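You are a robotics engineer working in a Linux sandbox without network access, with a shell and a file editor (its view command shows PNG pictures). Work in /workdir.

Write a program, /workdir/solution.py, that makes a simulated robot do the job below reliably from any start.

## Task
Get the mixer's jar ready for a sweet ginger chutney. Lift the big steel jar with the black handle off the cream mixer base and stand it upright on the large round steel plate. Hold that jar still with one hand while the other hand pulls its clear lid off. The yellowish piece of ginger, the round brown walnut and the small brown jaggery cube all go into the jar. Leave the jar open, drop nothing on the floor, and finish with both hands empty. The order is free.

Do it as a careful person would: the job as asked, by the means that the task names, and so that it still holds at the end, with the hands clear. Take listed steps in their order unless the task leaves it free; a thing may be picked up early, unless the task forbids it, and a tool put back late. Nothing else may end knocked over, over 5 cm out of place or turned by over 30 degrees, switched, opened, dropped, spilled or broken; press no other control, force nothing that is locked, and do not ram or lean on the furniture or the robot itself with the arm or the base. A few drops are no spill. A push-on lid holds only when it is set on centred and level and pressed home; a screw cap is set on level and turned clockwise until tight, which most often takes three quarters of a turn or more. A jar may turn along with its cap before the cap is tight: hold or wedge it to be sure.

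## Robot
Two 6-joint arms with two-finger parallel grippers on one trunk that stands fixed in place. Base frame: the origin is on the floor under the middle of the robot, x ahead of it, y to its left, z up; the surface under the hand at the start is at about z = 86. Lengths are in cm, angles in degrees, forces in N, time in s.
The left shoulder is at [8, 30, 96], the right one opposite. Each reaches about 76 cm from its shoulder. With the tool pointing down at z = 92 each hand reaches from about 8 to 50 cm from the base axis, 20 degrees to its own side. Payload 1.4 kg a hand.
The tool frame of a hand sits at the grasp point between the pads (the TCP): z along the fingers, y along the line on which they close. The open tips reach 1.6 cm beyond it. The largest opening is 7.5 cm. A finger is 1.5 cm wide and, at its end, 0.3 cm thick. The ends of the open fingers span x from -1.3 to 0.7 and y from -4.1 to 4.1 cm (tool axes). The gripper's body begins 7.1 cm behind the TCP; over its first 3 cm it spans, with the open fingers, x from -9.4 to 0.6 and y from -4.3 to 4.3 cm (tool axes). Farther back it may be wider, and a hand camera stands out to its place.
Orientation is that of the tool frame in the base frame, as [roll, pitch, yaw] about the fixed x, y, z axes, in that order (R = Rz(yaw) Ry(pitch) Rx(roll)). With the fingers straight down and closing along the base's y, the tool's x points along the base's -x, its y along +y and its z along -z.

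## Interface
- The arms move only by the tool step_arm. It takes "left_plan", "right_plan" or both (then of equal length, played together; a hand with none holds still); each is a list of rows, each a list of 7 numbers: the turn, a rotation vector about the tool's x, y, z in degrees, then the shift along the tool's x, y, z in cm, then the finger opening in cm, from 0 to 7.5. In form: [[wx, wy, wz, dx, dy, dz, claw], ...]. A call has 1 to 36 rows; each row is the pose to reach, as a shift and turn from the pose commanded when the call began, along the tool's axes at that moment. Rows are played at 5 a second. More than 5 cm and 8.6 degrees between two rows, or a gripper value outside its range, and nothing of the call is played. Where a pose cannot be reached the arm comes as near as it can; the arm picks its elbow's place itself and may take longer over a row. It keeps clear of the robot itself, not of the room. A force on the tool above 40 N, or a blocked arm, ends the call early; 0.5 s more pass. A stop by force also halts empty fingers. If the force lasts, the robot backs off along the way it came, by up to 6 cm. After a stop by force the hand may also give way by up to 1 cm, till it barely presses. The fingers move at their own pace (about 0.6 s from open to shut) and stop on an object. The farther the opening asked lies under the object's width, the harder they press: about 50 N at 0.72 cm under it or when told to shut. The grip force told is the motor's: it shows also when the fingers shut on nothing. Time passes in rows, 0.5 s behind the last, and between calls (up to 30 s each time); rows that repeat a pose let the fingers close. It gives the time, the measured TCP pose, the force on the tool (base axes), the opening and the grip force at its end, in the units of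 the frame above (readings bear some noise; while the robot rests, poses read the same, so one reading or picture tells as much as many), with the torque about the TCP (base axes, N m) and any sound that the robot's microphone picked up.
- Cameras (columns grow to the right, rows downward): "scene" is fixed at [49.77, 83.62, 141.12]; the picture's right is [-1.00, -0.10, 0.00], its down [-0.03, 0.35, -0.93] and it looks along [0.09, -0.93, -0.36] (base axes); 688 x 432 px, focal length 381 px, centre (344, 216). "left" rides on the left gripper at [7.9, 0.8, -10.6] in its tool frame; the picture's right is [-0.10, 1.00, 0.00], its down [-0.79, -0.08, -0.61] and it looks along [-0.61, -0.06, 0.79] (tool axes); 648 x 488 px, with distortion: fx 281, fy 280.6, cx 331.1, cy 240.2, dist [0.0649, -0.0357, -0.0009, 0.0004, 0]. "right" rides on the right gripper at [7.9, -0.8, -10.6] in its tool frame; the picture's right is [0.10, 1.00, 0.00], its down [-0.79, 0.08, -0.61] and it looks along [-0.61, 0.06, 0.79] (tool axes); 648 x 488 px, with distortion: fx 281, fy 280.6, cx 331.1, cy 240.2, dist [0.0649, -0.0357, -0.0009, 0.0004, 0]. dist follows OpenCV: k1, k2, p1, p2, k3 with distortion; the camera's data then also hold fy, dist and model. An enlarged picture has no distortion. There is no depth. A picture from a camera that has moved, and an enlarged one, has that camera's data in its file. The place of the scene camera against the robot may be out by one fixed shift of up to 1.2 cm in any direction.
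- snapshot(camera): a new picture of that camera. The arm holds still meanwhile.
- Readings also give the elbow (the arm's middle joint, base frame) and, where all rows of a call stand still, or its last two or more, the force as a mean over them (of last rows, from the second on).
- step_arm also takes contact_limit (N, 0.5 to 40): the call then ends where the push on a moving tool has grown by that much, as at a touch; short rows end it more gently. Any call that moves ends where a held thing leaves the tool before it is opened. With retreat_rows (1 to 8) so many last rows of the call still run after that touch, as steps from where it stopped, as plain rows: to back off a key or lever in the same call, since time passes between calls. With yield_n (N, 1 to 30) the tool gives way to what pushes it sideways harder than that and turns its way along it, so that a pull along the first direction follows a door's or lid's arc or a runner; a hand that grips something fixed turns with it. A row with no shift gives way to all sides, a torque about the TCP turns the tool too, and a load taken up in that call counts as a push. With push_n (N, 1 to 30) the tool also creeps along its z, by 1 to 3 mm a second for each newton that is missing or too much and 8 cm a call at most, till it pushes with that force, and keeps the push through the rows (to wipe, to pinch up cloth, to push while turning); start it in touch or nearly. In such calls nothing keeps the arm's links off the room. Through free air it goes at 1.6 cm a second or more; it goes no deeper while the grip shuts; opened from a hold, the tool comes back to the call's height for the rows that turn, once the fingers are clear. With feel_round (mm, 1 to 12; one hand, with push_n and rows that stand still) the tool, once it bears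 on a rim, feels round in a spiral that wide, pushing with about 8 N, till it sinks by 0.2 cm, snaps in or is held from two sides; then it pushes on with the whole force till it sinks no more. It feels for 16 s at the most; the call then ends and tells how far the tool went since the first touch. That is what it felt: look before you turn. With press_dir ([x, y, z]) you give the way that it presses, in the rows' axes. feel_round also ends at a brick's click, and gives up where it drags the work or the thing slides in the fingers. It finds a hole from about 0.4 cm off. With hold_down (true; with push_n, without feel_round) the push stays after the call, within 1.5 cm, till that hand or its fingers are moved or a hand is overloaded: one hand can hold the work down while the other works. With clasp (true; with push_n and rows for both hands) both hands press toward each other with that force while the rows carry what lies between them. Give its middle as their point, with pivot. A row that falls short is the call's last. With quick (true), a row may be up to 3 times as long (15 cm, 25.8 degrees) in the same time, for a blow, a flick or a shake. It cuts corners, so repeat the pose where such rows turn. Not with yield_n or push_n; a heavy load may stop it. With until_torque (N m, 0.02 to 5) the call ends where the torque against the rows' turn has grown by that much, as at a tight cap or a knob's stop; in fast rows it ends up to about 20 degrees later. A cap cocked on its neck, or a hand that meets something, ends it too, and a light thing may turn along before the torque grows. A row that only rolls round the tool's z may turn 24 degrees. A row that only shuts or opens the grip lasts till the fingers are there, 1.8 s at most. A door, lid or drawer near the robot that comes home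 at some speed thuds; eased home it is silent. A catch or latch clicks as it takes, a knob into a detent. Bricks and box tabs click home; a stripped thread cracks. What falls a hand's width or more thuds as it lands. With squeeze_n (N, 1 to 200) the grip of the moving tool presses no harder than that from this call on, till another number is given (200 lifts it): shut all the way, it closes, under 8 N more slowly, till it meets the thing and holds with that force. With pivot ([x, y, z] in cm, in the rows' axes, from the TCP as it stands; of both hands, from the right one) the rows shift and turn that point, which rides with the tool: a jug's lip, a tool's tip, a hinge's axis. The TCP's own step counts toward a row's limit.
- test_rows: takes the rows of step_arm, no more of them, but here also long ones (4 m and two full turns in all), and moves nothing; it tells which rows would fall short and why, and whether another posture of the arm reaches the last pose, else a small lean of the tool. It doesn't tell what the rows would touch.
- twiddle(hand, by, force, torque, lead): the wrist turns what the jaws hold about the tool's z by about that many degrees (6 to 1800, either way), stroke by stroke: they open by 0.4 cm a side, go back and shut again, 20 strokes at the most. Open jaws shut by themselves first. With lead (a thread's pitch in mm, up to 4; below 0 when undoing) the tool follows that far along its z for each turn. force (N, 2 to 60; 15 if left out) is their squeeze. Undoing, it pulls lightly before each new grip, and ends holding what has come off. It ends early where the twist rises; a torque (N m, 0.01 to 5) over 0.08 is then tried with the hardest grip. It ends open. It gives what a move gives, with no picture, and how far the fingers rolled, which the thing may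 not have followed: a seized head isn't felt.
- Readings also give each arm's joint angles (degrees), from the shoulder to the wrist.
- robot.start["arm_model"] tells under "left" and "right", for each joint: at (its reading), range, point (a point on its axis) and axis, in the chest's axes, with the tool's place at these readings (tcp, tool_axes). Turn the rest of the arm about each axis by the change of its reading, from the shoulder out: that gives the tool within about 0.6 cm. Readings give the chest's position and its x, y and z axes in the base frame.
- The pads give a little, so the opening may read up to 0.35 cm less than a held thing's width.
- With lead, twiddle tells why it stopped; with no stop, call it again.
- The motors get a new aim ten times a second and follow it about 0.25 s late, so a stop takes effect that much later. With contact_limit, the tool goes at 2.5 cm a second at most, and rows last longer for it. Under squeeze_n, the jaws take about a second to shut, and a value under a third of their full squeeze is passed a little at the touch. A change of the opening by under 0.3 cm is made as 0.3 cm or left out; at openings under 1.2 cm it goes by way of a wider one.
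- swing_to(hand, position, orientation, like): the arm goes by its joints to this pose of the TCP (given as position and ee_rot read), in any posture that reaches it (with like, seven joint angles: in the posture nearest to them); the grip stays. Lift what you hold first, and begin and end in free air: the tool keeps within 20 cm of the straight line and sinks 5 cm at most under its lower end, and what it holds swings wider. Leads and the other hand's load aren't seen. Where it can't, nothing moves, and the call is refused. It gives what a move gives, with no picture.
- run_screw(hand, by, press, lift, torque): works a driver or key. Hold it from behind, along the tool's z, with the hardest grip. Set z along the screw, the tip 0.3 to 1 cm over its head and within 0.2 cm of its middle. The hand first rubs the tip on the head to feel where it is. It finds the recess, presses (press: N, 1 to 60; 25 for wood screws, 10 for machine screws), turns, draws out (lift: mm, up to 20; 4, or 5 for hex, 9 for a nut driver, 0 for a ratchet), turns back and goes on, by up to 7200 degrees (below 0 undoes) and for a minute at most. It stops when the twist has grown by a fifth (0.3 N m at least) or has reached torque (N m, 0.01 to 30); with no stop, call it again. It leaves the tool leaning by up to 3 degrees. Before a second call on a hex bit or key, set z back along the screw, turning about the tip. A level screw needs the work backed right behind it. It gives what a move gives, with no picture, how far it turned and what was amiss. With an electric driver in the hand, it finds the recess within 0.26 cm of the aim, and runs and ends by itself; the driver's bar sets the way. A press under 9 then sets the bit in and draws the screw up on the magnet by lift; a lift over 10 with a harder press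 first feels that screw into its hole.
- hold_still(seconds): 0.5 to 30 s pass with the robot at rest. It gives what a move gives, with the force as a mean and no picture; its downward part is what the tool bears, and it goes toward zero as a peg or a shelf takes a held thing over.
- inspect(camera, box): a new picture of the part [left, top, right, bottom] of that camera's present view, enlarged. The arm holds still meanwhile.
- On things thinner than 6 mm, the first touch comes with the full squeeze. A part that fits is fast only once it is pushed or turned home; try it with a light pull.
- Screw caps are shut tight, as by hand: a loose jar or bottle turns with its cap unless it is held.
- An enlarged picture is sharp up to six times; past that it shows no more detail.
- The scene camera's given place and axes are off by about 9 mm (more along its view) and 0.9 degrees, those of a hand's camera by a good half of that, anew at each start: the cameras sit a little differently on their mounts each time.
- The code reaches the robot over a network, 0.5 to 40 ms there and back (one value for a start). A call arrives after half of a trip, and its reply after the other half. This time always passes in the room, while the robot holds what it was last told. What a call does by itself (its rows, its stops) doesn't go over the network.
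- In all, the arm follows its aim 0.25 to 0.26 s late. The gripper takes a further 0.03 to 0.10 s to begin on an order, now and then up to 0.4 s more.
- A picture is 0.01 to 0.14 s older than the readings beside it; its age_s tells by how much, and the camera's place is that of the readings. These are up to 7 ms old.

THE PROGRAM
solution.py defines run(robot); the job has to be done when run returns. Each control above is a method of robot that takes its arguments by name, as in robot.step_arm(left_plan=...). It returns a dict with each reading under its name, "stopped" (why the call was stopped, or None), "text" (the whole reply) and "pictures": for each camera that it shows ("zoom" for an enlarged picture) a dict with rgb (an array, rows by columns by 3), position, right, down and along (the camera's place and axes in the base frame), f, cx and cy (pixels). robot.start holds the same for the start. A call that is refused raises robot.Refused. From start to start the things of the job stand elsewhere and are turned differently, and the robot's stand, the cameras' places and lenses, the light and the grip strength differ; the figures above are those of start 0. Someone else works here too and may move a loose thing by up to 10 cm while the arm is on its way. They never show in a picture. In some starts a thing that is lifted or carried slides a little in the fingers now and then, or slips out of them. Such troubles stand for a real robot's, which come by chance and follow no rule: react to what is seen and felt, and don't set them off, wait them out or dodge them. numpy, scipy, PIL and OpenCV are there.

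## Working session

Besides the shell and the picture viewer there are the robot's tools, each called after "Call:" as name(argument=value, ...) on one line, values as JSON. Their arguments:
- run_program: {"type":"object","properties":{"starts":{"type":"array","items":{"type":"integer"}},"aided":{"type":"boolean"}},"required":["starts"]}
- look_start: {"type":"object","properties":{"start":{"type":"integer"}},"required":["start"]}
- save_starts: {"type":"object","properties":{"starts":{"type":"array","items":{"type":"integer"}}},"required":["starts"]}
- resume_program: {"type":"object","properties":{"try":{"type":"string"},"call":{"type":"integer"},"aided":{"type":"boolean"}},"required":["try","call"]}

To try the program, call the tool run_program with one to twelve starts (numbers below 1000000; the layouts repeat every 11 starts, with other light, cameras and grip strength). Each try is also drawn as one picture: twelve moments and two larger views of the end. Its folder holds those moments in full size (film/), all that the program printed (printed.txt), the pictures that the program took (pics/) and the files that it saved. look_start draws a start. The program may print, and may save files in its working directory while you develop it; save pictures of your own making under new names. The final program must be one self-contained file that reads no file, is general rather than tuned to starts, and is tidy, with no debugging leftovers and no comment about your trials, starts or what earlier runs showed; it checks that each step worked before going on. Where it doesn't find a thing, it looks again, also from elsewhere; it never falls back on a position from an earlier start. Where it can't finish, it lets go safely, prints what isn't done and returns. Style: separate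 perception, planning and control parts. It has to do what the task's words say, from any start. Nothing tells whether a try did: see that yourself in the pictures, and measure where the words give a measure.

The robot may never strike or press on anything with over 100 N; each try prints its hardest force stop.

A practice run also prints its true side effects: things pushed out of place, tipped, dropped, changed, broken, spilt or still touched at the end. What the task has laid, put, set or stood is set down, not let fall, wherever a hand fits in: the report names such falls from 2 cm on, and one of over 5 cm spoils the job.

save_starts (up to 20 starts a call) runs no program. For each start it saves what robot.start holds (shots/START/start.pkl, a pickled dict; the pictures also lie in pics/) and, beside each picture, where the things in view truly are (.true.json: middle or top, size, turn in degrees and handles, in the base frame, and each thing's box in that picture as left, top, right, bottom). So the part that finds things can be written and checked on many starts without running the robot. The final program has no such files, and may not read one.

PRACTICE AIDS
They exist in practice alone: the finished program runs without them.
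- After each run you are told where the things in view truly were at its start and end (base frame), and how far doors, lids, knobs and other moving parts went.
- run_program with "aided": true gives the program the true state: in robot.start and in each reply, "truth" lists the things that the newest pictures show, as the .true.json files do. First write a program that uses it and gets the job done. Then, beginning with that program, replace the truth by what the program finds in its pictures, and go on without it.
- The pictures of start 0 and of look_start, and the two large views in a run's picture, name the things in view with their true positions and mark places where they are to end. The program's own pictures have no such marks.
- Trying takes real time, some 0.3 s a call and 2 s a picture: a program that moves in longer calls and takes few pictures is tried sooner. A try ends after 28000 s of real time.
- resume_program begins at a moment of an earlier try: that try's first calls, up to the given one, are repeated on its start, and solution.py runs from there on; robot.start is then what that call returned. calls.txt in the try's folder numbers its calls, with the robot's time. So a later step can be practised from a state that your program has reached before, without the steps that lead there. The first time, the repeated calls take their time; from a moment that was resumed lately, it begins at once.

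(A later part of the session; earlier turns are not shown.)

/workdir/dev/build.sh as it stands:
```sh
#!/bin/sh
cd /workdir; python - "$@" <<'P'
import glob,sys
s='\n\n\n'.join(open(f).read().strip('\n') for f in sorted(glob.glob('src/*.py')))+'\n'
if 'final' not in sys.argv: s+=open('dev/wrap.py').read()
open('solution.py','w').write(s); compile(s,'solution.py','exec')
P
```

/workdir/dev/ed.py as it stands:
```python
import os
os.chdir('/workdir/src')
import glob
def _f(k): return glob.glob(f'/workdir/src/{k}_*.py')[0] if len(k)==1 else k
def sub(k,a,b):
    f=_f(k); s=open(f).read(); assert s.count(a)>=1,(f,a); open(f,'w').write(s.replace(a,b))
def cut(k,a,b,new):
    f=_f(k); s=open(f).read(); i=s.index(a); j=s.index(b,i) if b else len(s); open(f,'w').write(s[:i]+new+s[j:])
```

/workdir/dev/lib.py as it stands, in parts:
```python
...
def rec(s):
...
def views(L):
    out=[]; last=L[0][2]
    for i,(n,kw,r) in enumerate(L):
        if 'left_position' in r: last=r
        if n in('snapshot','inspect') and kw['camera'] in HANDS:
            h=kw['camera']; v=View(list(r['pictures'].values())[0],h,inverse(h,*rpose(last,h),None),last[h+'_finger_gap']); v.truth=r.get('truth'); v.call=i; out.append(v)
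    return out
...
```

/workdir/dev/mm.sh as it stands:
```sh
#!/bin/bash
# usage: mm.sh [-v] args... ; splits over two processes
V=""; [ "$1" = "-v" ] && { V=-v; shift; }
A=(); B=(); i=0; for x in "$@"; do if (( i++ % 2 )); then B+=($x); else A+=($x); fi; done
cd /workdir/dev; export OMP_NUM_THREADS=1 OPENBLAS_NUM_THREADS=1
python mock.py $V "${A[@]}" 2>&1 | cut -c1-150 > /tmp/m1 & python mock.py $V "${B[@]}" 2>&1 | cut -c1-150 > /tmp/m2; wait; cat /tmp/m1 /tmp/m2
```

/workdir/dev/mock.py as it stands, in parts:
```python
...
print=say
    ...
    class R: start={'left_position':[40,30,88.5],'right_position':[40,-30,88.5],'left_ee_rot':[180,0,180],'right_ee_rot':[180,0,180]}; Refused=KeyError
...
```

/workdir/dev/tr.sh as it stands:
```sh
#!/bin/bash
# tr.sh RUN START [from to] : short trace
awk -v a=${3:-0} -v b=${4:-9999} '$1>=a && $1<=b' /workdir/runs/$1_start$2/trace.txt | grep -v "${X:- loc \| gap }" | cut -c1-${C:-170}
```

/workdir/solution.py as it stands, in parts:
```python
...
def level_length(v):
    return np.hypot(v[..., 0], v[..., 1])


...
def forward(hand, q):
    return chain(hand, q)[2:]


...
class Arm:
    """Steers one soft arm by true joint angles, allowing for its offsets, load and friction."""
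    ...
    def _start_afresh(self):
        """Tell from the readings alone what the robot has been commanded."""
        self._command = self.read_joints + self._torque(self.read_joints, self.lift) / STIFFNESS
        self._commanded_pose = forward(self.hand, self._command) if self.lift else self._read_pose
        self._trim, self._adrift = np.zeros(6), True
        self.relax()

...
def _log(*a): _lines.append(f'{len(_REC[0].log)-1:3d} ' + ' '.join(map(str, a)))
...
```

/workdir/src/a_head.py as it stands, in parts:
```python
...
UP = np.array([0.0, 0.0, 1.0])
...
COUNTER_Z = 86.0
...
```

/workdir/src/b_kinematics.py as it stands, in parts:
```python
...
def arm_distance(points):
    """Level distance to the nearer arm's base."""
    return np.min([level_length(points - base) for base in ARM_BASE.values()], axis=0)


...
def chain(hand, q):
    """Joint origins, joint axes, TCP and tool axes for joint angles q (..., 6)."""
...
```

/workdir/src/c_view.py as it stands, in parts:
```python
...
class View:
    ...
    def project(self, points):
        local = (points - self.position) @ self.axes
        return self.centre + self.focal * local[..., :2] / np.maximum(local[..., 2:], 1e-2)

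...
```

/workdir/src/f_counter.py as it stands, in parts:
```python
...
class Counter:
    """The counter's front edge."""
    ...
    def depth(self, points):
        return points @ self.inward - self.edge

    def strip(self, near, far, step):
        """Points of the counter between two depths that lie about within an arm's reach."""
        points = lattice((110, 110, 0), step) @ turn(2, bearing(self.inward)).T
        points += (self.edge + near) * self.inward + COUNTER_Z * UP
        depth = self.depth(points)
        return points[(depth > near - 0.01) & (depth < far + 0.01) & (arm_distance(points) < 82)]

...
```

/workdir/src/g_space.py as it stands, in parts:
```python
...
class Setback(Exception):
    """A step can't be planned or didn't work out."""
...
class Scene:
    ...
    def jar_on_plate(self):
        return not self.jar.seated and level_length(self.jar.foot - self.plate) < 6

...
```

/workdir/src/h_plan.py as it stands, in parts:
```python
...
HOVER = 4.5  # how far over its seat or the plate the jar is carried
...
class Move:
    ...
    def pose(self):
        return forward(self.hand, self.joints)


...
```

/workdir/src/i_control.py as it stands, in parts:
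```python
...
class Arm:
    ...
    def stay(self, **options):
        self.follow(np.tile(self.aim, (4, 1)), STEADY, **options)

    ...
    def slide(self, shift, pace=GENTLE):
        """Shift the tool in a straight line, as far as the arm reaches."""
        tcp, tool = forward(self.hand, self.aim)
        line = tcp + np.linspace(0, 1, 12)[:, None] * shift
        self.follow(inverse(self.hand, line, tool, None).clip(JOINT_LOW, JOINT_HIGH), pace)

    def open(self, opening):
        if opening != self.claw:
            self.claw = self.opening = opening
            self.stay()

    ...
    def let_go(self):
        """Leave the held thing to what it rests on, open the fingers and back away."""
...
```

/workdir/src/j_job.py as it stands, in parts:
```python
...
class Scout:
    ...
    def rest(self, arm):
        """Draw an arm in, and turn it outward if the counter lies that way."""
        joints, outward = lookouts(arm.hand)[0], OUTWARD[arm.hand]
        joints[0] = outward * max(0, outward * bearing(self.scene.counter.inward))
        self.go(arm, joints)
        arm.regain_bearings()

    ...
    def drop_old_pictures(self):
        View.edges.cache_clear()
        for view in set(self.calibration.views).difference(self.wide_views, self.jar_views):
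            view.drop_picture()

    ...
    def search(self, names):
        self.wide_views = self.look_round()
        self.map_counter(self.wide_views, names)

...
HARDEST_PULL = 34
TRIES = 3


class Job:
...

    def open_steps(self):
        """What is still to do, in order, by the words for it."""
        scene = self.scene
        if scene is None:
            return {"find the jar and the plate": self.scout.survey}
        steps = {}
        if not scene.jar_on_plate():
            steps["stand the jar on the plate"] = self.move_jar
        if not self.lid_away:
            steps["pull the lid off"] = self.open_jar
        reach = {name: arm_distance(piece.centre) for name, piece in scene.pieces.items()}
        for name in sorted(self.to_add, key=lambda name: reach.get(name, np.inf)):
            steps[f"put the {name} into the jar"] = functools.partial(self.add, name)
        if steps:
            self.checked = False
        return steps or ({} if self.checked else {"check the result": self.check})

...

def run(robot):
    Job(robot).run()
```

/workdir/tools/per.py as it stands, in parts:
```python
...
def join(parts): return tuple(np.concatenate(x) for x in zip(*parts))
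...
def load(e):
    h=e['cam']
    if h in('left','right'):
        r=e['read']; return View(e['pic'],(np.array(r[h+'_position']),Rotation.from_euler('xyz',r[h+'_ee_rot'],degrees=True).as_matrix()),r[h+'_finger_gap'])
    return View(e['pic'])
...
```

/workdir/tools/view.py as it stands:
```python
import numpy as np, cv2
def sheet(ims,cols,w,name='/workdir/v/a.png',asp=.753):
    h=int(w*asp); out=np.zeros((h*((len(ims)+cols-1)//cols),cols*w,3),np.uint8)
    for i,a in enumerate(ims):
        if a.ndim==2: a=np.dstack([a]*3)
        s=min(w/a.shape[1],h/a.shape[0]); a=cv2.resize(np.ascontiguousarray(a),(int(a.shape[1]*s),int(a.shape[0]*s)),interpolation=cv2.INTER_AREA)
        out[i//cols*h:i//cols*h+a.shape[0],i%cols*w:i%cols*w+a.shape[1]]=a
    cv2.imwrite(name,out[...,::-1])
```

```bash
cd /workdir/dev; python - <<'P'
from ed import *
cut('j', "    def open_steps(self):", "def run(robot):", '''    def open_stages(self):
        """What is still to do, stage by stage; the steps of one stage may come in any order."""
        scene, stages = self.scene, []
        if not scene:
            stages.append({"find the jar and the plate": self.scout.survey})
        if any(arm.carrying for arm in self.arms.values()):
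            stages.append({"empty the hands": self.clear_hands})
        if not (scene and scene.jar_on_plate()):
            stages.append({"stand the jar on the plate": self.move_jar})
        if not self.lid_away:
            stages.append({"pull the lid off": self.open_jar})
        if self.to_add:
            stages.append({f"put the {name} into the jar": functools.partial(self.add, name)
                           for name in sorted(self.to_add, key=self.distance_to)})
        if stages or not self.checked:
            self.checked = False
            stages.append({"check the result": self.check})
        return stages

    def distance_to(self, name):
        known = self.scene and name in self.scene.pieces
        return arm_distance(self.scene.pieces[name].centre) if known else np.inf

    def put_down_here(self, arm):
        """Lower what the hand holds onto whatever lies below, if that is on the counter."""
        if self.scene.counter.depth(arm.pose[0]) < arm.load.radius:
            raise Setback(f"the {arm.load.name} would fall to the floor")
        for _ in range(int(arm.pose[0][2] - COUNTER_Z)):
            if arm.miss < 2:
                arm.slide(-UP)
        arm.way_out = HOVER * UP @ arm.pose[1]

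    def clear_hands(self):
        """Put down what is held, let go and draw both arms back."""
        for arm in sorted(self.arms.values(), key=lambda arm: -arm.lift):
            for put_down in (self.put_down, self.put_down, self.put_down_here):
                try:
                    if arm.load:
                        arm.stay()  # fingers that have lost their hold shut meanwhile
                    if arm.carrying:
                        put_down(arm)
                    arm.let_go()
                    if self.scene:
                        self.scout.rest(arm)
                    break
                except TROUBLES as trouble:
                    print(f"Trouble in clearing the {arm.hand} hand: {trouble}.")

    def run(self):
        tries = collections.Counter()
        while stages := self.open_stages():
            words = min(stages[0], key=lambda words: tries[words] // 2)
            if tries[words] >= TRIES:
                break
            tries[words] += 1
            self.scout.drop_old_pictures()
            try:
                stages[0][words]()
            except TROUBLES as trouble:
                print(f"Setback in trying to {words}: {trouble}.")
                self.clear_hands()
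        self.clear_hands()
        if stages:
            print(f"Not done: {'; '.join(itertools.chain(*stages))}.")
        else:
            print("Done: the jar stands open on the plate, with all three ingredients in it.")


''')
sub('j', "TRIES = 3\n", "TRIES = 6\nTROUBLES = (Setback, ValueError, IndexError, cv2.error)  # the last three from unusable pictures\n")
P
cat mock.py; grep -h "steel plate middle" -r ../runs/*/printed.txt | head -3; python - <<'P'
import json,glob
for s in [11,12,13,15,16,17,18,19,20,21]:
    out={}
    for f in glob.glob(f'/workdir/shots/{s}/pics/*.true.json'):
        d=json.load(open(f))
        for t in (d if isinstance(d,list) else d.get('things',d.get('truth',[]))):
            out[t['name']]=t.get('centre')
    print(s%11,out.get('steel plate'))
P
```

```text
"""Whole job on an ideal kinematic robot with true perception. usage: mock.py [-v] start[:seed[:what]] ..."""
exec(open('/workdir/dev/lib.py').read())
import types,traceback,builtins
W=types.SimpleNamespace(); VERB='-v' in sys.argv
def desc(p,R): return f'{p} hd {bearing(R[:,2]):.0f} p {pitch_of(R):.0f}'
def say(*a): W.log.append(' '.join(map(str,a)))
print=say
def FP(c,y): p=Piece.__new__(Piece); p.centre=np.array(c,float); p.yaw=y; p.blobs=[]; return p
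Arm.joints=property(lambda a:a.aim if hasattr(a,'aim') else a.read_joints)
Arm.gap=property(lambda a:W.gap[a.hand])
Arm.pose=property(lambda a:(lambda p:(p[0]+UP*9*(a.lift>12),p[1]))(forward(a.hand,a.aim)))
def play(a,commands,options):
    assert np.isfinite(commands).all(); h=a.hand; p,R=a.pose; W.t+=.2*len(commands)+.5; a.readings.update(text='',stopped=None)
    if h in W.held:
        n,off,y=W.held[h]; c=p+R@off; y=y+bearing(R[:,2])
        if n=='jar': W.jar.foot,W.jar.yaw=c,y; W.jar.seated=level_length(c-W.mixer)<2
        elif n=='knob':
            if a.lift>12: W.jar.lidded=False; W.held[h]=('lid',off,y); a.aim=inverse(h,p,R,None).clip(JOINT_LOW,JOINT_HIGH)
            else: W.jar.yaw=y
        elif n=='lid': W.lid=at_height(c,86)
        else: W.P[n]=FP(c,y)
        slip=n==W.slip and W.rng.random()<.3
        if a.claw>0 or slip:
            del W.held[h]
            if n in W.P:
                if level_length(c-W.jar.foot)<6: del W.P[n]
                else: W.P[n].centre[2]=87.2
            if slip: W.slip=None; W.gap[h]=0; say('  SLIP',n,c); a.readings['stopped']='left the tool'; raise Setback('slipped')
    elif a.claw==0 and W.gap[h]>4:
        W.gap[h]=0
        for n,c,f,y,g in [('jar',W.jar.foot+10.6*toward(W.jar.yaw)+8*UP,W.jar.foot,W.jar.yaw,1.4),('knob',W.jar.foot+18*UP,W.jar.foot+15*UP,W.jar.yaw,3.3)]+[(k,q.centre,q.centre,q.yaw,2.9) for k,q in W.P.items()]:
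            if np.linalg.norm(c-p)<2: W.held[h]=(n,(f-p)@R,y-bearing(R[:,2])); W.gap[h]=g
    elif a.claw==0 and p[2]<89.5 and W.last[h][2]<89.5:
        for q in W.P.values():
            if level_length(q.centre-W.last[h])<3: q.centre+=.8*at_height(p-W.last[h],0)
        if level_length(W.plate-W.last[h])<12: W.plate=W.plate+.8*at_height(p-W.last[h],0)
    if a.claw>0: W.gap[h]=a.claw
    W.last[h]=p
    if W.move:
        c=W.plate if W.move=='plate' else W.P[W.move].centre
        if np.linalg.norm(p-c)<22 and (W.move!='plate' or 1):
            for _ in range(99):
                n=c+W.rng.uniform(5,10)*toward(W.rng.uniform(0,360)); r=12.5 if W.move=='plate' else 3
                O=[(W.mixer,13)]+[(W.plate,13)]*(W.move!='plate')+[(q.centre,3) for k,q in W.P.items() if k!=W.move]+[(W.lid,7)]*(W.lid is not None)
                if all(level_length(n-o)>r+k for o,k in O) and W.C.depth(n)>r*.8 and (not len(W.cl) or level_length(W.cl-n).min()>r): say('  MOVED',W.move,c,n); c[:]=n; break
            W.move=None
Arm._play=play
_ci=Arm.close_in
def ci(a,m,**k): say('   in',a.hand[0],desc(*m.pose),f'c {m.cost:.1f} yaw {W.jar.yaw:.0f}'); _ci(a,m,**k)
Arm.close_in=ci
def survey(s): s.scene=Scene(W.C,W.mixer.copy(),W.plate.copy(),replace(W.jar,yaw=None)); s.map_counter([],INGREDIENT_LOOKS); [a.follow(np.linspace(a.aim,lookouts(a.hand)[0],9)) for a in s.arms.values()]; s.sweep(INGREDIENT_LOOKS)
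Scout.survey=survey; Scout.picture=lambda s,a:object(); Scout.look_round=lambda s:[s.rest(a) for a in s.arms.values()]; Scout.pin=lambda s,n,v,m,p,f,h:at_height(p,f)
find_jar=lambda v,g,r,m:replace(g[0],foot=W.jar.foot.copy(),seated=W.jar.seated); find_plate=lambda *a:W.plate.copy(); handle_yaw=lambda *a:wrap(W.jar.yaw); has_lid=lambda *a:W.jar.lidded
find_lid=lambda *a:W.jar.foot+15*UP if W.jar.lidded else None
find_pieces=lambda v,c,names,l:{k:FP(q.centre,q.yaw) for k,q in W.P.items() if k in names}; find_glimpses=lambda *a:[]; find_clutter=lambda *a:(W.cl,W.cl[:0])
def sp(s,n,v): s.scene.pieces.update(find_pieces(0,0,s.scene.pieces,0)); return n in W.P
Scout.sight_piece=sp
for arg in [a for a in sys.argv[1:] if a!='-v']:
    s,seed,what=(arg.split(':')+[0,''][arg.count(':'):]); s=int(s)
    T,p,p2,C,cl,un=pickle.load(open(f'../data/sc{s}.pkl','rb')); W.P={k:FP(T[k]['centre'],T[k]['yaw']) for k in INGREDIENT_LOOKS}
    W.cl=cl[np.all([level_length(cl-c)>r for c,r in [(p,17),(p2,15)]+[(q.centre,6) for q in W.P.values()]],0)&(C.depth(cl)>(20 if s==17 else 0))]
    N={'g':'ginger','w':'walnut','j':'jaggery cube','p':'plate','l':'lid'}
    W.C,W.mixer,W.plate,W.jar,W.lid=C,at_height(p,86),at_height(p2,86),Jar(at_height(p,101),T['big mixer jar']['yaw']),None; W.gap=dict.fromkeys(HANDS,7.5); W.held={}; W.last={}; W.t=0; W.log=[]; W.rng=np.random.default_rng(int(seed)); W.move=N.get(what[1:]) if what[:1]=='m' else None; W.slip=N.get(what[1:]) if what[:1]=='s' else None
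    class R: start={'left_position':[40,30,88.5],'right_position':[40,-30,88.5],'left_ee_rot':[180,0,180],'right_ee_rot':[180,0,180]}; Refused=KeyError
    t=time.time()
    try: run(R)
    except Exception: traceback.print_exc(-2); sys.exit()
    builtins.print('==',arg,f'sim {W.t:.0f} cpu {time.time()-t:.0f} left {list(W.P)} off {level_length(W.jar.foot-W.plate):.1f}',*['\n'+l for l in W.log if VERB or not l.startswith(('   in','Done'))],flush=True)
0 [57.9, -0.2, 86.8]
1 [59.4, 8.4, 86.8]
2 [57.4, 13.4, 86.8]
4 [75.2, -5.1, 86.8]
5 [62.6, -2.7, 86.8]
6 [32.1, 50.3, 86.8]
7 [59.3, 3.6, 86.8]
8 [67.3, -3.5, 86.8]
9 None
10 None
```

```bash
cd /workdir/dev; cat > inject.py <<'P'


# ---- practice only: open the fingers once, to try the recovery paths
def _over(lo, hi):
    def f(arm, tcp, scene):
        d = level_length(tcp - scene.plate); k = np.flatnonzero((d < hi) & (d > lo)); return k[0] if len(k) else None
    return f
def _risen(h):
    def f(arm, tcp, scene):
        k = np.flatnonzero(tcp[:, 2] + (arm.pose[1] @ arm.load.foot)[2] - arm.load.origin[2] > h); return k[0] if len(k) else None
    return f
def _away(d):
    def f(arm, tcp, scene):
        k = np.flatnonzero(level_length(tcp - arm.pose[0]) > d); return k[0] if len(k) else None
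    return f
_INJ = INJECTIONS
_orig_play = Arm._play; _todo = []
def _play(arm, commands, options):
    if not _todo:
        t = [t for t in arm.robot.start['truth'] if t['name'] == 'steel plate']
        _todo.append(list(_INJ.get(tuple(t[0]['centre'][:2]), [])) if t else [])
    if _todo[0] and arm.load and arm.load.name == _todo[0][0][0] and arm.claw == 0:
        k = _todo[0][0][1](arm, forward(arm.hand, commands)[0], _SC[0].scene)
        if k is not None:
            _todo[0].pop(0); _orig_play(arm, commands[:k + 1], options)
            for claw in (min(7.5, arm.gap + 2.5), 0):
                arm.readings.update(arm.robot.step_arm(**{f'{arm.hand}_plan': [[0] * 6 + [claw]] * 5}))
            _log('INJECTED', arm.load.name, arm.pose[0], arm.gap)
            for a in (arm, arm.partner):
                a.lift = max(a.lift, 0.0) if a.carrying else 0.0
                (p, R), (q, S) = a._commanded_pose, a._read_pose
                a._start_afresh(); q, S = a._commanded_pose
                row = np.r_[Rotation.from_matrix(R.T @ S).as_rotvec(degrees=True), (q - p) @ R]
                a.readings.update(a.robot.step_arm(**{f'{a.hand}_plan': [[*(row * s), a.claw] for s in (.34, .67, 1)]}))
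            raise Setback('injected: the held thing left the tool')
    _orig_play(arm, commands, options)
Arm._play = _play
P
cat > inj.sh <<'P'
#!/bin/sh
cd /workdir/dev; ./build.sh; python - "$1" <<'Q'
import sys
open('/workdir/solution.py','a').write(open('inject.py').read().replace('INJECTIONS','{'+sys.argv[1].replace('L0','(57.9,-0.2)').replace('L1','(59.4,8.4)').replace('L2','(57.4,13.4)').replace('L4','(75.2,-5.1)').replace('L5','(62.6,-2.7)').replace('L6','(32.1,50.3)').replace('L7','(59.3,3.6)').replace('L8','(67.3,-3.5)')+'}'))
compile(open('/workdir/solution.py').read(),'s','exec')
Q
P
chmod +x inj.sh; ./build.sh; ./mm.sh 11 12 15 17; ./inj.sh "L0:[('walnut',_risen(5)),('jaggery cube',_over(7,10.5))], L1:[('ginger',_over(7,10.5)),('walnut',_over(7,10.5))], L2:[('lid',_away(0.5))], L7:[('lid',_away(16))], L8:[('jar',_risen(6))]"
```

```text
== 11 sim 990 cpu 15 left [] off 0.0
== 15 sim 1088 cpu 12 left [] off 1.7
== 12 sim 851 cpu 14 left [] off 0.0
== 17 sim 1411 cpu 21 left [] off 3.4
```

Call:
run_program(starts=[11,12,13,18,19], aided=true)

```text
start 11: the program ran to its end; ended at 1547 s after 659 calls; force stops 0; side effects: none; picture: runs/032_start11/film.png
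truly, at the start (base frame, cm): big mixer jar middle [63.9, -25.5, 108.5], turned 116.0 degrees; steel plate middle [57.9, -0.2, 86.8], turned 176.0 degrees; ginger middle [77.3, 14.8, 87.1], turned -114.0 degrees; walnut middle [54.1, 31.6, 87.5], turned 63.0 degrees; jaggery cube middle [67.8, 14.4, 87.1], turned -87.0 degrees; mixer grinder middle [65.2, -27.7, 94.2], turned 116.0 degrees; spice top drawer middle [59.7, -40.9, 66.4], slid to 0.0 (shut 0.0, open 40.0); mixer grinder cord middle [73.7, -28.5, 86.9]; mixer speed knob middle [75.4, -22.7, 91.9], turned to -60.0 degrees (shut -60.0, open 60.0); plate top drawer middle [62.8, 15.0, 63.1], slid to 0.0 (shut 0.0, open 40.0); big mixer jar lid middle [65.0, -27.8, 118.0], turned 116.0 degrees; lime middle [77.3, 40.1, 87.8], turned -61.0 degrees; steel tumbler middle [79.9, 27.3, 90.3], turned 176.0 degrees; lime middle [77.2, 45.6, 88.0], turned -49.0 degrees; spice third drawer middle [59.7, -40.9, 49.8], slid to 0.0 (shut 0.0, open 40.0)
truly, at the end (base frame, cm): big mixer jar middle [58.0, 2.8, 93.9], turned 87.0 degrees; steel plate middle [57.9, -0.2, 86.8], turned 176.0 degrees; jaggery cube middle [61.5, -8.8, 87.4], turned 113.0 degrees; big mixer jar lid middle [55.1, -49.9, 88.0], turned 36.0 degrees; mixer grinder middle [65.2, -27.7, 94.2], turned 116.0 degrees
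truly, parts that move: spice top drawer slides from 0 (shut) to 400 (open) mm: 0 at the start, 0 to 0 on the way, 0 at the end; mixer speed knob turns from -60 (shut) to 60 (open) degrees: -60 at the start, -60 to -60 on the way, -60 at the end; plate top drawer slides from 0 (shut) to 400 (open) mm: 0 at the start, 0 to 0 on the way, 0 at the end; spice third drawer slides from 0 (shut) to 400 (open) mm: 0 at the start, 0 to 0 on the way, 0 at the end; puri press lid turns from 0 (shut) to 105 (open) degrees: 105 at the start, 105 to 105 on the way, 105 at the end; cutlery top drawer slides from 0 (shut) to 400 (open) mm: 0 at the start, 0 to 0 on the way, 0 at the end; lime press plunger slides from 0 (shut) to 78 (open) mm: -0 at the start, -0 to -0 on the way, -0 at the end
Setback in trying to put the walnut into the jar: injected: the held thing left the tool.
Setback in trying to put the jaggery cube into the jar: the left hand doesn't hold the jaggery cube.
Setback in trying to put the jaggery cube into the jar: injected: the held thing left the tool.
Setback in trying to put the jaggery cube into the jar: the jaggery cube isn't to be seen.
Setback in trying to put the jaggery cube into the jar: the jaggery cube isn't to be seen.
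Setback in trying to put the jaggery cube into the jar: the jaggery cube isn't to be seen.
Setback in trying to put the jaggery cube into the jar: the jaggery cube isn't to be seen.
Not done: put the jaggery cube into the jar; check the result.

start 12: the program ran to its end; ended at 774 s after 348 calls; force stops 0; side effects: none; picture: runs/032_start12/film.png
truly, at the start (base frame, cm): big mixer jar middle [66.8, -16.5, 108.5], turned 119.0 degrees; steel plate middle [59.4, 8.4, 86.8], turned 179.0 degrees; ginger middle [56.3, 38.7, 87.1], turned 136.0 degrees; walnut middle [58.2, 30.4, 87.5], turned -26.0 degrees; jaggery cube middle [65.3, 25.1, 87.1], turned -128.0 degrees; mixer grinder middle [68.2, -18.6, 94.2], turned 119.0 degrees; spice top drawer middle [63.5, -32.2, 66.4], slid to 0.0 (shut 0.0, open 40.0); plate top drawer middle [63.4, 23.8, 63.1], slid to 0.0 (shut 0.0, open 40.0); mixer grinder cord middle [76.8, -19.0, 86.9]; steel tumbler middle [79.7, 37.1, 90.3], turned 179.0 degrees; lime middle [76.4, 49.7, 87.8], turned -58.0 degrees; big mixer jar lid middle [68.0, -18.7, 118.0], turned 119.0 degrees; mixer speed knob middle [78.1, -13.1, 91.9], turned to -60.0 degrees (shut -60.0, open 60.0); lime middle [76.0, 55.2, 88.0], turned -46.0 degrees
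truly, at the end (base frame, cm): big mixer jar middle [58.7, 11.6, 93.9], turned 105.0 degrees; steel plate middle [59.4, 8.4, 86.8], turned 179.0 degrees; big mixer jar lid middle [60.0, -42.3, 88.0], turned 55.0 degrees; mixer grinder middle [68.2, -18.6, 94.2], turned 119.0 degrees
truly, parts that move: spice top drawer slides from 0 (shut) to 400 (open) mm: 0 at the start, 0 to 0 on the way, 0 at the end; plate top drawer slides from 0 (shut) to 400 (open) mm: 0 at the start, 0 to 0 on the way, 0 at the end; mixer speed knob turns from -60 (shut) to 60 (open) degrees: -60 at the start, -60 to -60 on the way, -60 at the end; puri press lid turns from 0 (shut) to 105 (open) degrees: 105 at the start, 105 to 105 on the way, 105 at the end; spice third drawer slides from 0 (shut) to 400 (open) mm: 0 at the start, 0 to 0 on the way, 0 at the end; cutlery top drawer slides from 0 (shut) to 400 (open) mm: 0 at the start, 0 to 0 on the way, 0 at the end; lime press plunger slides from 0 (shut) to 78 (open) mm: -0 at the start, -0 to -0 on the way, -0 at the end
Setback in trying to put the ginger into the jar: injected: the held thing left the tool.
Setback in trying to put the walnut into the jar: injected: the held thing left the tool.
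Done: the jar stands open on the plate, with all three ingredients in it.

start 13: the program ran to its end; ended at 597 s after 273 calls; force stops 0; side effects: none; picture: runs/032_start13/film.png
truly, at the start (base frame, cm): big mixer jar middle [67.2, -10.6, 108.5], turned 125.0 degrees; steel plate middle [57.4, 13.4, 86.8], turned -175.0 degrees; ginger middle [62.5, 50.3, 87.1], turned 170.0 degrees; walnut middle [48.5, 48.3, 87.5], turned -96.0 degrees; jaggery cube middle [47.9, 39.2, 87.1], turned -59.0 degrees; plate top drawer middle [59.9, 29.2, 63.1], slid to 0.0 (shut 0.0, open 40.0); spice top drawer middle [65.5, -26.5, 66.4], slid to 0.0 (shut 0.0, open 40.0); mixer grinder middle [68.8, -12.6, 94.2], turned 125.0 degrees; steel tumbler middle [74.8, 44.0, 90.3], turned -175.0 degrees; lime middle [70.3, 56.2, 87.8], turned -52.0 degrees; mixer grinder cord middle [77.4, -12.1, 86.9]; lime middle [69.3, 61.6, 88.0], turned -40.0 degrees; big mixer jar lid middle [68.7, -12.7, 118.0], turned 125.0 degrees
truly, at the end (base frame, cm): big mixer jar middle [54.5, 14.5, 93.9], turned 171.0 degrees; steel plate middle [57.4, 13.4, 86.8], turned -175.0 degrees; big mixer jar lid middle [64.6, 34.4, 88.0], turned -167.0 degrees
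truly, parts that move: plate top drawer slides from 0 (shut) to 400 (open) mm: 0 at the start, 0 to 0 on the way, 0 at the end; spice top drawer slides from 0 (shut) to 400 (open) mm: 0 at the start, 0 to 0 on the way, 0 at the end; mixer speed knob turns from -60 (shut) to 60 (open) degrees: -60 at the start, -60 to -60 on the way, -60 at the end; puri press lid turns from 0 (shut) to 105 (open) degrees: 105 at the start, 105 to 105 on the way, 105 at the end; lime press plunger slides from 0 (shut) to 78 (open) mm: -0 at the start, -0 to -0 on the way, -0 at the end; cutlery top drawer slides from 0 (shut) to 400 (open) mm: 0 at the start, 0 to 0 on the way, 0 at the end
Setback in trying to pull the lid off: injected: the held thing left the tool.
Done: the jar stands open on the plate, with all three ingredients in it.

start 18: the program ran to its end; ended at 594 s after 282 calls; force stops 0; side effects: none; picture: runs/032_start18/film.png
truly, at the start (base frame, cm): big mixer jar middle [67.7, -20.9, 108.5], turned 122.0 degrees; steel plate middle [59.3, 3.6, 86.8], turned -178.0 degrees; ginger middle [62.8, 36.6, 87.1], turned 121.0 degrees; walnut middle [55.4, 25.0, 87.5], turned -11.0 degrees; jaggery cube middle [62.4, 29.6, 87.1], turned 147.0 degrees; mixer grinder middle [69.2, -23.0, 94.2], turned 122.0 degrees; spice top drawer middle [65.0, -36.7, 66.4], slid to 0.0 (shut 0.0, open 40.0); plate top drawer middle [62.7, 19.2, 63.1], slid to 0.0 (shut 0.0, open 40.0); lime middle [74.6, 45.6, 87.8], turned -55.0 degrees; mixer grinder cord middle [77.8, -23.0, 86.9]; steel tumbler middle [78.5, 33.2, 90.3], turned -178.0 degrees; lime middle [74.0, 51.1, 88.0], turned -43.0 degrees; mixer speed knob middle [78.9, -17.0, 91.9],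 turned to -60.0 degrees (shut -60.0, open 60.0); big mixer jar lid middle [69.0, -23.1, 118.0], turned 122.0 degrees
truly, at the end (base frame, cm): big mixer jar middle [56.3, 4.7, 93.9], turned 167.0 degrees; steel plate middle [59.3, 3.6, 86.8], turned -178.0 degrees
truly, parts that move: spice top drawer slides from 0 (shut) to 400 (open) mm: 0 at the start, 0 to 0 on the way, 0 at the end; plate top drawer slides from 0 (shut) to 400 (open) mm: 0 at the start, 0 to 0 on the way, 0 at the end; mixer speed knob turns from -60 (shut) to 60 (open) degrees: -60 at the start, -60 to -60 on the way, -60 at the end; puri press lid turns from 0 (shut) to 105 (open) degrees: 105 at the start, 105 to 105 on the way, 105 at the end; lime press plunger slides from 0 (shut) to 78 (open) mm: -0 at the start, -0 to -0 on the way, -0 at the end; cutlery top drawer slides from 0 (shut) to 400 (open) mm: 0 at the start, 0 to 0 on the way, 0 at the end
Setback in trying to pull the lid off: injected: the held thing left the tool.
Done: the jar stands open on the plate, with all three ingredients in it.

start 19: the program ran to its end; ended at 960 s after 475 calls; force stops 0; side effects: mixer plug tipped; mixer was pushed out of place; mixer cord was pushed out of place; picture: runs/032_start19/film.png
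truly, at the start (base frame, cm): big mixer jar middle [66.2, -30.1, 108.5], turned 113.0 degrees; steel plate middle [67.3, -3.5, 86.8], turned -97.0 degrees; ginger middle [64.4, 18.3, 87.1], turned -21.0 degrees; walnut middle [60.1, 28.8, 87.5], turned -75.0 degrees; jaggery cube middle [54.5, 14.7, 87.1], turned 130.0 degrees; mixer grinder middle [67.4, -32.3, 94.2], turned 113.0 degrees; spice top drawer middle [61.3, -45.3, 66.4], slid to 0.0 (shut 0.0, open 40.0); mixer grinder cord middle [75.9, -33.6, 86.9]; mixer speed knob middle [77.9, -27.8, 91.9], turned to -60.0 degrees (shut -60.0, open 60.0); big mixer jar lid middle [67.2, -32.4, 118.0], turned 113.0 degrees; plate top drawer middle [67.2, 10.4, 63.1], slid to 0.0 (shut 0.0, open 40.0); lime middle [82.8, 34.7, 87.8], turned -64.0 degrees
truly, at the end (base frame, cm): big mixer jar middle [66.8, 1.2, 93.9], turned 108.0 degrees; steel plate middle [67.3, -3.5, 86.8], turned -97.0 degrees; ginger middle [64.4, 18.3, 87.1], turned -21.0 degrees; walnut middle [60.1, 28.8, 87.5], turned -75.0 degrees; jaggery cube middle [54.5, 14.7, 87.1], turned 130.0 degrees
truly, parts that move: spice top drawer slides from 0 (shut) to 400 (open) mm: 0 at the start, 0 to 0 on the way, 0 at the end; mixer speed knob turns from -60 (shut) to 60 (open) degrees: -60 at the start, -60 to -60 on the way, -60 at the end; plate top drawer slides from 0 (shut) to 400 (open) mm: 0 at the start, 0 to 0 on the way, 0 at the end; puri press lid turns from 0 (shut) to 105 (open) degrees: 105 at the start, 105 to 105 on the way, 105 at the end
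Setback in trying to stand the jar on the plate: injected: the held thing left the tool.
Trouble in clearing the right hand: something is in the way of the right hand.
Trouble in clearing the right hand: something is in the way of the right hand.
Setback in trying to pull the lid off: the right arm was stopped: stopped in row 5 (right hand): the held thing left the tool; the commanded pose is now the measured one.
Setback in trying to pull the lid off: the right arm was stopped: stopped in row 4 (right hand): the held thing left the tool; the commanded pose is now the measured one.
Setback in trying to pull the lid off: the right arm was stopped: stopped in row 4 (right hand): the held thing left the tool; the commanded pose is now the measured one.
Setback in trying to pull the lid off: the left arm was stopped: stopped in row 1 (right hand): the held thing left the tool; the commanded pose is now the measured one.
Setback in trying to pull the lid off: the right arm was stopped: stopped in row 5 (right hand): the held thing left the tool; the commanded pose is now the measured one.
Setback in trying to pull the lid off: the right arm was stopped: stopped in row 5 (right hand): the held thing left the tool; the commanded pose is now the measured one.
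Not done: pull the lid off; put the jaggery cube into the jar; put the walnut into the jar; put the ginger into the jar; check the result.
```

```bash
cd /workdir/dev; C=150 X='loc ' ./tr.sh 032 19 56 215 | head -110; grep -l . ../runs/*_start19/trace.txt
```

```text
 56   map n10 g[63.7 17.8] f6 t0.2 w[59.3 28.1] f2 t0.4 j[54.  14.2] f1 t0.5 clutter 1787 276
 56 MOVE_JAR [] cpu 31 mem [369, 233]
 66   jar [ 66.3 -32.6 101. ] 114 lid 1 true [ 67.2 -32.4 101. ] 113.0 tilt 0
 72   plate [66.1 -3.9 86. ] True true [67.3, -3.5, 86.8] -97.0
 74   jar [ 66.4 -32.6 101. ] 114 lid 1 true [ 67.2 -32.4 101. ] 113.0 tilt 0
 77   in r [ 62.5 -22.5 108.7] hd 24 p 18 err [-0.2  0.   0. ] trim 0.0 c 1.3
 78     gap handle 1.53 z 108.8 lift 0.0
 81 INJECTED jar [ 63.  -22.6 110.5] 1.56
 83 >> Setback in trying to stand the jar on the plate: injected: the held thing left the tool.
 83 CLEAR_HANDS [] cpu 41 mem [369, 262]
 84 PUT_DOWN [] cpu 41 mem [369, 262]
 85 >> Trouble in clearing the right hand: something is in the way of the right hand.
 86 PUT_DOWN [] cpu 41 mem [369, 262]
 87 >> Trouble in clearing the right hand: something is in the way of the right hand.
 90   let_go r [ 65.7 -41.9 113.1] err [0.1 1.1 2.4]
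 95   let_go l [ 29.9  29.9 116.1] err [-0.  -0.1 -0. ]
 97 MOVE_JAR [] cpu 42 mem [369, 262]
108   jar [ 67.2 -50.5 101. ] 122 lid 1 true [ 68.2 -50.3 101. ] 122.0 tilt 0
114   plate [66.2 -3.9 86. ] True true [67.3, -3.5, 86.8] -97.0
116   jar [ 67.2 -50.6 101. ] 121 lid 1 true [ 68.2 -50.3 101. ] 122.0 tilt 0
119   in r [ 62.  -41.1 108.7] hd 31 p 18 err [-0.1  0.1  0.1] trim 0.0 c 1.3
120     gap handle 1.5 z 109.0 lift 0.0
122     gap handle 1.5 z 113.9 lift 4.7
126   plate [66.1 -3.9 86. ] True true [67.3, -3.5, 86.8] -97.0
126     gap handle 1.39 z 99.4 lift 4.7
129   let_go r [63.8  6.8 94.8] err [0.2 0.2 0.4]
132 OPEN_JAR [] cpu 50 mem [369, 233]
143   jar [66.1 -3.6 86.4] 103 lid 1 true [67.  -3.2 86.4] 103.0 tilt 0
145   jar [66.1 -3.7 86.4] 103 lid 1 true [67.  -3.2 86.4] 103.0 tilt 0
148   in l [64.3  6.9 94.1] hd 3 p 18 err [-0.1  0.   0.2] trim 0.0 c 1.2
149     gap handle 1.53 z 94.3 lift 0.0
153   in r [ 65.5  -4.2 104.9] hd 39 p 25 err [-0.1 -0.1  0.4] trim 0.0 c 0.2
155     gap knob 3.33 z 105.2 lift -0.6
157     gap knob 3.33 z 105.2 lift 3.0
159     gap knob 3.33 z 105.2 lift 4.5
161     gap knob 3.33 z 105.2 lift 6.0
163     gap knob 3.33 z 105.2 lift 7.5
165     gap knob 3.33 z 105.2 lift 9.0
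167     gap knob 3.3 z 105.2 lift 10.5
169     gap knob 3.3 z 105.3 lift 12.0
171     gap knob 3.3 z 105.3 lift 13.5
173     gap knob 3.3 z 105.3 lift 15.0
175     gap knob 3.23 z 105.4 lift 16.5
177   !! ['stopped in row 5 (right hand): the held thing left the tool; the commanded pose is now the measured one']
179 >> Setback in trying to pull the lid off: the right arm was stopped: stopped in row 5 (right hand): the held thing left the tool; the commanded po
179 CLEAR_HANDS [] cpu 56 mem [369, 259]
179   let_go r [ 64.3  -4.  129.8] err [ 0.1  0.1 -0.3]
184   let_go l [64.3  6.8 94.3] err [-0. -0.  0.]
188 OPEN_JAR [] cpu 56 mem [369, 259]
200   jar [66.3 -3.4 86.4] 105 lid 1 true [67.1 -2.9 86.4] 104.0 tilt 0
200   lid n4 [ 66.4  -3.4 101.4] true [67.2, -2.8, 103.4] 104.0
202   jar [66.4 -3.5 86.4] 104 lid 1 true [67.1 -2.9 86.4] 104.0 tilt 0
205   in l [64.3  7.1 94.1] hd 4 p 18 err [-0.   0.1  0.2] trim 0.0 c 1.2
206     gap handle 1.53 z 94.2 lift 0.0
210   in r [ 65.7  -4.  104.9] hd 39 p 25 err [-0.1  0.1  0.3] trim 0.0 c 0.2
212     gap knob 3.33 z 105.2 lift -0.6
214     gap knob 3.33 z 105.2 lift 3.0
../runs/032_start19/trace.txt
```

```bash
cd /workdir/dev; grep -B1 "held thing left the tool; the commanded pose is now the measured one'\]" ../runs/032_start19/trace.txt | grep gap; python - <<'P'
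import pickle,glob,re
for d in sorted(glob.glob('/workdir/runs/0[23]*_start*')):
    try: L=pickle.load(open(d+'/rec.pkl','rb')); T=open(d+'/trace.txt').read().split('\n')
    except Exception: continue
    if int(d.split('/')[-1][:3])<23: continue
    ks=[l for l in T if 'gap knob' in l]
    pop=[i for i,l in enumerate(T) if 'pop' in l or 'left the tool; the commanded pose is now the measured one\']' in l]
    if not pop: continue
    last=[l for l in T[:pop[0]] if 'gap knob' in l]
    if not last: continue
    last=last[-1]; i=int(last.split()[0]); r=L[i][2]
    ins=[l for l in T[:pop[0]] if ' in ' in l][-1]
    print(d.split('/')[-1], int(d.split('start')[-1])%11, last[4:].strip(), r['left_grasp_force'], r['right_grasp_force'], re.search(r'p \d+',ins).group())
P
```

```text
175     gap knob 3.23 z 105.4 lift 16.5
230     gap knob 3.26 z 105.3 lift 15.0
290     gap knob 3.06 z 105.7 lift 16.5
348     gap knob 2.99 z 106.0 lift 16.5
404     gap knob 2.89 z 106.0 lift 16.5
460     gap knob 2.89 z 106.1 lift 15.0
023_start34 1 gap knob 3.29 z 105.3 lift 10.5 54.8 54.9 p 30
023_start35 2 gap knob 3.08 z 105.3 lift 7.5 59.5 60.1 p 25
023_start37 4 gap knob 3.36 z 104.7 lift 9.0 54.8 54.7 p 10
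023_start39 6 gap knob 2.94 z 105.6 lift 10.5 59.2 60.2 p 40
023_start40 7 gap knob 3.1 z 105.3 lift 9.0 54.5 53.4 p 30
023_start42 9 gap knob 3.12 z 105.1 lift 10.5 57.7 57.2 p 30
023_start43 10 gap knob 3.16 z 105.5 lift 13.5 55.6 58.1 p 35
023_start44 0 gap knob 3.14 z 105.5 lift 9.0 50.3 50.4 p 40
025_start35 2 gap knob 3.29 z 105.3 lift 9.0 59.5 60.1 p 25
025_start37 4 gap knob 3.39 z 105.0 lift 9.0 55.4 54.1 p 15
025_start39 6 gap knob 3.3 z 105.7 lift 10.5 58.6 59.7 p 30
025_start43 10 gap knob 3.2 z 105.7 lift 12.0 57.9 57.9 p 30
025_start45 1 gap knob 3.37 z 105.5 lift 13.5 55.5 54.9 p 30
025_start46 2 gap knob 3.25 z 105.3 lift 9.0 60.0 59.3 p 25
026_start48 4 gap knob 3.37 z 104.9 lift 10.5 54.8 55.3 p 15
026_start49 5 gap knob 3.3 z 105.4 lift 12.0 58.3 58.2 p 30
026_start50 6 gap knob 3.15 z 105.8 lift 10.5 60.4 60.1 p 35
026_start51 7 gap knob 3.23 z 105.4 lift 10.5 54.3 53.0 p 30
026_start52 8 gap knob 3.35 z 105.3 lift 12.0 53.8 52.6 p 30
026_start53 9 gap knob 3.26 z 105.4 lift 10.5 57.3 58.3 p 30
026_start54 10 gap knob 3.37 z 105.4 lift 15.0 57.6 57.5 p 30
026_start56 1 gap knob 3.35 z 105.7 lift 13.5 54.5 55.0 p 30
026_start57 2 gap knob 3.39 z 105.1 lift 9.0 59.6 58.6 p 10
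031_start59 4 gap knob 3.43 z 104.9 lift 10.5 55.3 54.9 p 15
032_start11 0 gap knob 3.36 z 105.3 lift 13.5 50.1 50.4 p 30
032_start12 1 gap knob 3.24 z 105.6 lift 13.5 54.8 54.8 p 30
032_start13 2 gap knob 3.25 z 105.2 lift 13.5 60.1 59.5 p 25
032_start18 7 gap knob 3.24 z 105.5 lift 10.5 53.8 54.0 p 30
032_start19 8 gap knob 3.23 z 105.4 lift 16.5 53.6 54.4 p 25
```

```bash
cd /workdir; ls runs/032_start19/pics | sed -n 60,110p | grep png | tr '\n' ' '; sed -n 148,158p runs/032_start19/calls.txt | cut -c1-120; cat dev/show.py dev/replay.py; cat dev/lib.py | head -40
```

```text
073_left.png 076_left.png 080_right.png 082_right.png 086_left.png 089_right.png 093_right.png 123_left.png 125_left.png 130_right.png 132_right.png 136_left.png 139_right.png 143_right.png 153_left.png 164_left.png 166_left.png 170_right.png 172_right.png 176_left.png 183_right.png 226_left.png 228_left.png 233_right.png 235_right.png 238_left.png 148 328.0 s step_arm
149 329.9 s step_arm
150 333.9 s step_arm
151 333.9 s snapshot
152 336.0 s step_arm
153 338.8 s step_arm
154 340.3 s step_arm
155 342.2 s step_arm
156 343.7 s step_arm
157 345.6 s step_arm
158 347.1 s step_arm
import sys,glob,cv2,numpy as np
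sys.path.append('/workdir/tools'); from view import sheet
# usage: show.py cols w run:pattern ...
ims=[]
for a in sys.argv[3:]:
    run,pats=a.split(':')
    for p in pats.split(','):
        for f in sorted(glob.glob(f'/workdir/runs/{run}/'+(f'film/{p[1:]}*.png' if p[0]=='f' else f'pics/{p}*.png'))):
            im=cv2.imread(f)[...,::-1]; im=np.ascontiguousarray(im if p[0]=='f' or 'scene' in f else im[::-1,::-1]); cv2.putText(im,run[4:]+' '+f.split('/')[-1],(5,20),0,.7,(255,255,0),2); ims.append(im)
sheet(ims,int(sys.argv[1]),int(sys.argv[2]))
import numpy as np,pickle
from scipy.spatial.transform import Rotation
def run(robot):
    L=pickle.load(open('/workdir/runs/RUN/rec.pkl','rb'))
    for i in range(FROM+1,TO+1):
        n,k,_=L[i]; r=getattr(robot,n)(**k)
        if n=='step_arm':
            R=Rotation.from_euler('xyz',r['left_ee_rot'],degrees=True).as_matrix(); s=robot.snapshot(camera='left')
            print(i,r['time_s'],r['left_finger_gap'],r['left_grasp_force'],r['stopped'],[(((np.array(t['centre'])-r['left_position'])@R).round(1).tolist(),t['yaw'],t['tilt']) for t in s['truth'] if 'jag' in t['name']])
    for _ in range(2):
        r=robot.hold_still(seconds=30); print(r['left_finger_gap'])
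import sys,glob,pickle,time,os
sys.path.append('/workdir/tools'); os.path.exists('/workdir/v/a.png') and os.remove('/workdir/v/a.png')
from view import sheet
for _f in sorted(glob.glob('/workdir/src/*.py')): exec(compile(open(_f).read(),_f,'exec'))
np.set_printoptions(precision=1,suppress=True,linewidth=200)
STARTS=[11,12,13,15,16,17,18,19,20,21]
def rec(s):
    if isinstance(s,int):
        L=pickle.load(open(f'/workdir/data/r{s}.pkl','rb'))
        for n,kw,r in L:
            for p in r['pictures'].values(): p['rgb']=cv2.imdecode(p['rgb'],1)
        return L
    L=pickle.load(open(f'/workdir/runs/{s}/rec.pkl','rb')); F=sorted((f for f in glob.glob(f'/workdir/runs/{s}/pics/*.png') if '/000_' not in f),key=lambda f:int(f.split('/')[-1].split('_')[0]))
    for f,p in zip(F,[p for n,kw,r in L[1:] for p in r['pictures'].values()]): p['rgb']=cv2.imread(f)[...,::-1].copy()
    return L
def rpose(r,h): return np.array(r[h+'_position'])+READING_OFFSET,Rotation.from_euler('xyz',r[h+'_ee_rot'],degrees=True).as_matrix()
def truths(L):
    T={}
    for n,kw,r in L:
        for t in r.get('truth') or []: T.setdefault(t['name']+(str(t['size'][0]) if t['name']=='lime' else ''),t)
    return T
def jar_truth(T):
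    j=T['big mixer jar']; return np.array(j['centre'])-2.55*toward(j['yaw'])-7.5*UP,j['yaw']
def views(L):
    out=[]; last=L[0][2]
    for i,(n,kw,r) in enumerate(L):
        if 'left_position' in r: last=r
        if n in('snapshot','inspect') and kw['camera'] in HANDS:
            h=kw['camera']; v=View(list(r['pictures'].values())[0],h,inverse(h,*rpose(last,h),None),last[h+'_finger_gap']); v.truth=r.get('truth'); v.call=i; out.append(v)
    return out
def anchors(v,T):
    out=[]; im=cv2.GaussianBlur(v.rgb.astype(np.float32),(0,0),.7); R,G,B=im[...,0],im[...,1],im[...,2]
    for names,w in ((['walnut','jaggery cube'],np.minimum(R-1.3*B,4*(R-G))),([n for n in T if n in('lime3.5','lime4.0')],np.minimum(G-1.3*B,4*(G-.85*R)))):
        n,lab,st,ce=cv2.connectedComponentsWithStats((w>18).astype(np.uint8))
        for nm in names:
            X=np.array(T[nm]['centre']); p=v.project(X); d=np.linalg.norm(X-v.position); a=(281*T[nm]['size'][0]/d)**2*.85/max(.01,(X-v.position)@v.axes[:,2]/d)**3
            ok=[i for i in range(1,n) if .6*a<st[i,4]<1.7*a and np.linalg.norm(ce[i]-p)<281*2.5/d and v.clear[lab==i].all() and .7<st[i,2]/st[i,3]<1.45]
            if len(ok)==1: out.append((nm,X,v.local_rays(ce[ok[0]])))
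    return out
def calibrated(s,n=16,L=None):
```

```bash
cd /workdir/dev; cat > t61.py <<'P'
exec(open('lib.py').read())
L=rec('032_start19'); V=[v for v in views(L) if v.call==151]; v=V[0]
print(v.project(np.array([66.1,-3.7,104.5])), v.position)
im=L[151][2]['pictures']['right']['rgb']; cv2.imwrite('/workdir/v/a.png',cv2.resize(im[::-1,::-1,::-1],None,fx=1.5,fy=1.5,interpolation=cv2.INTER_CUBIC))
P
python t61.py
```

```text
[334.  124.9] [ 51.6 -15.8 106.5]
```

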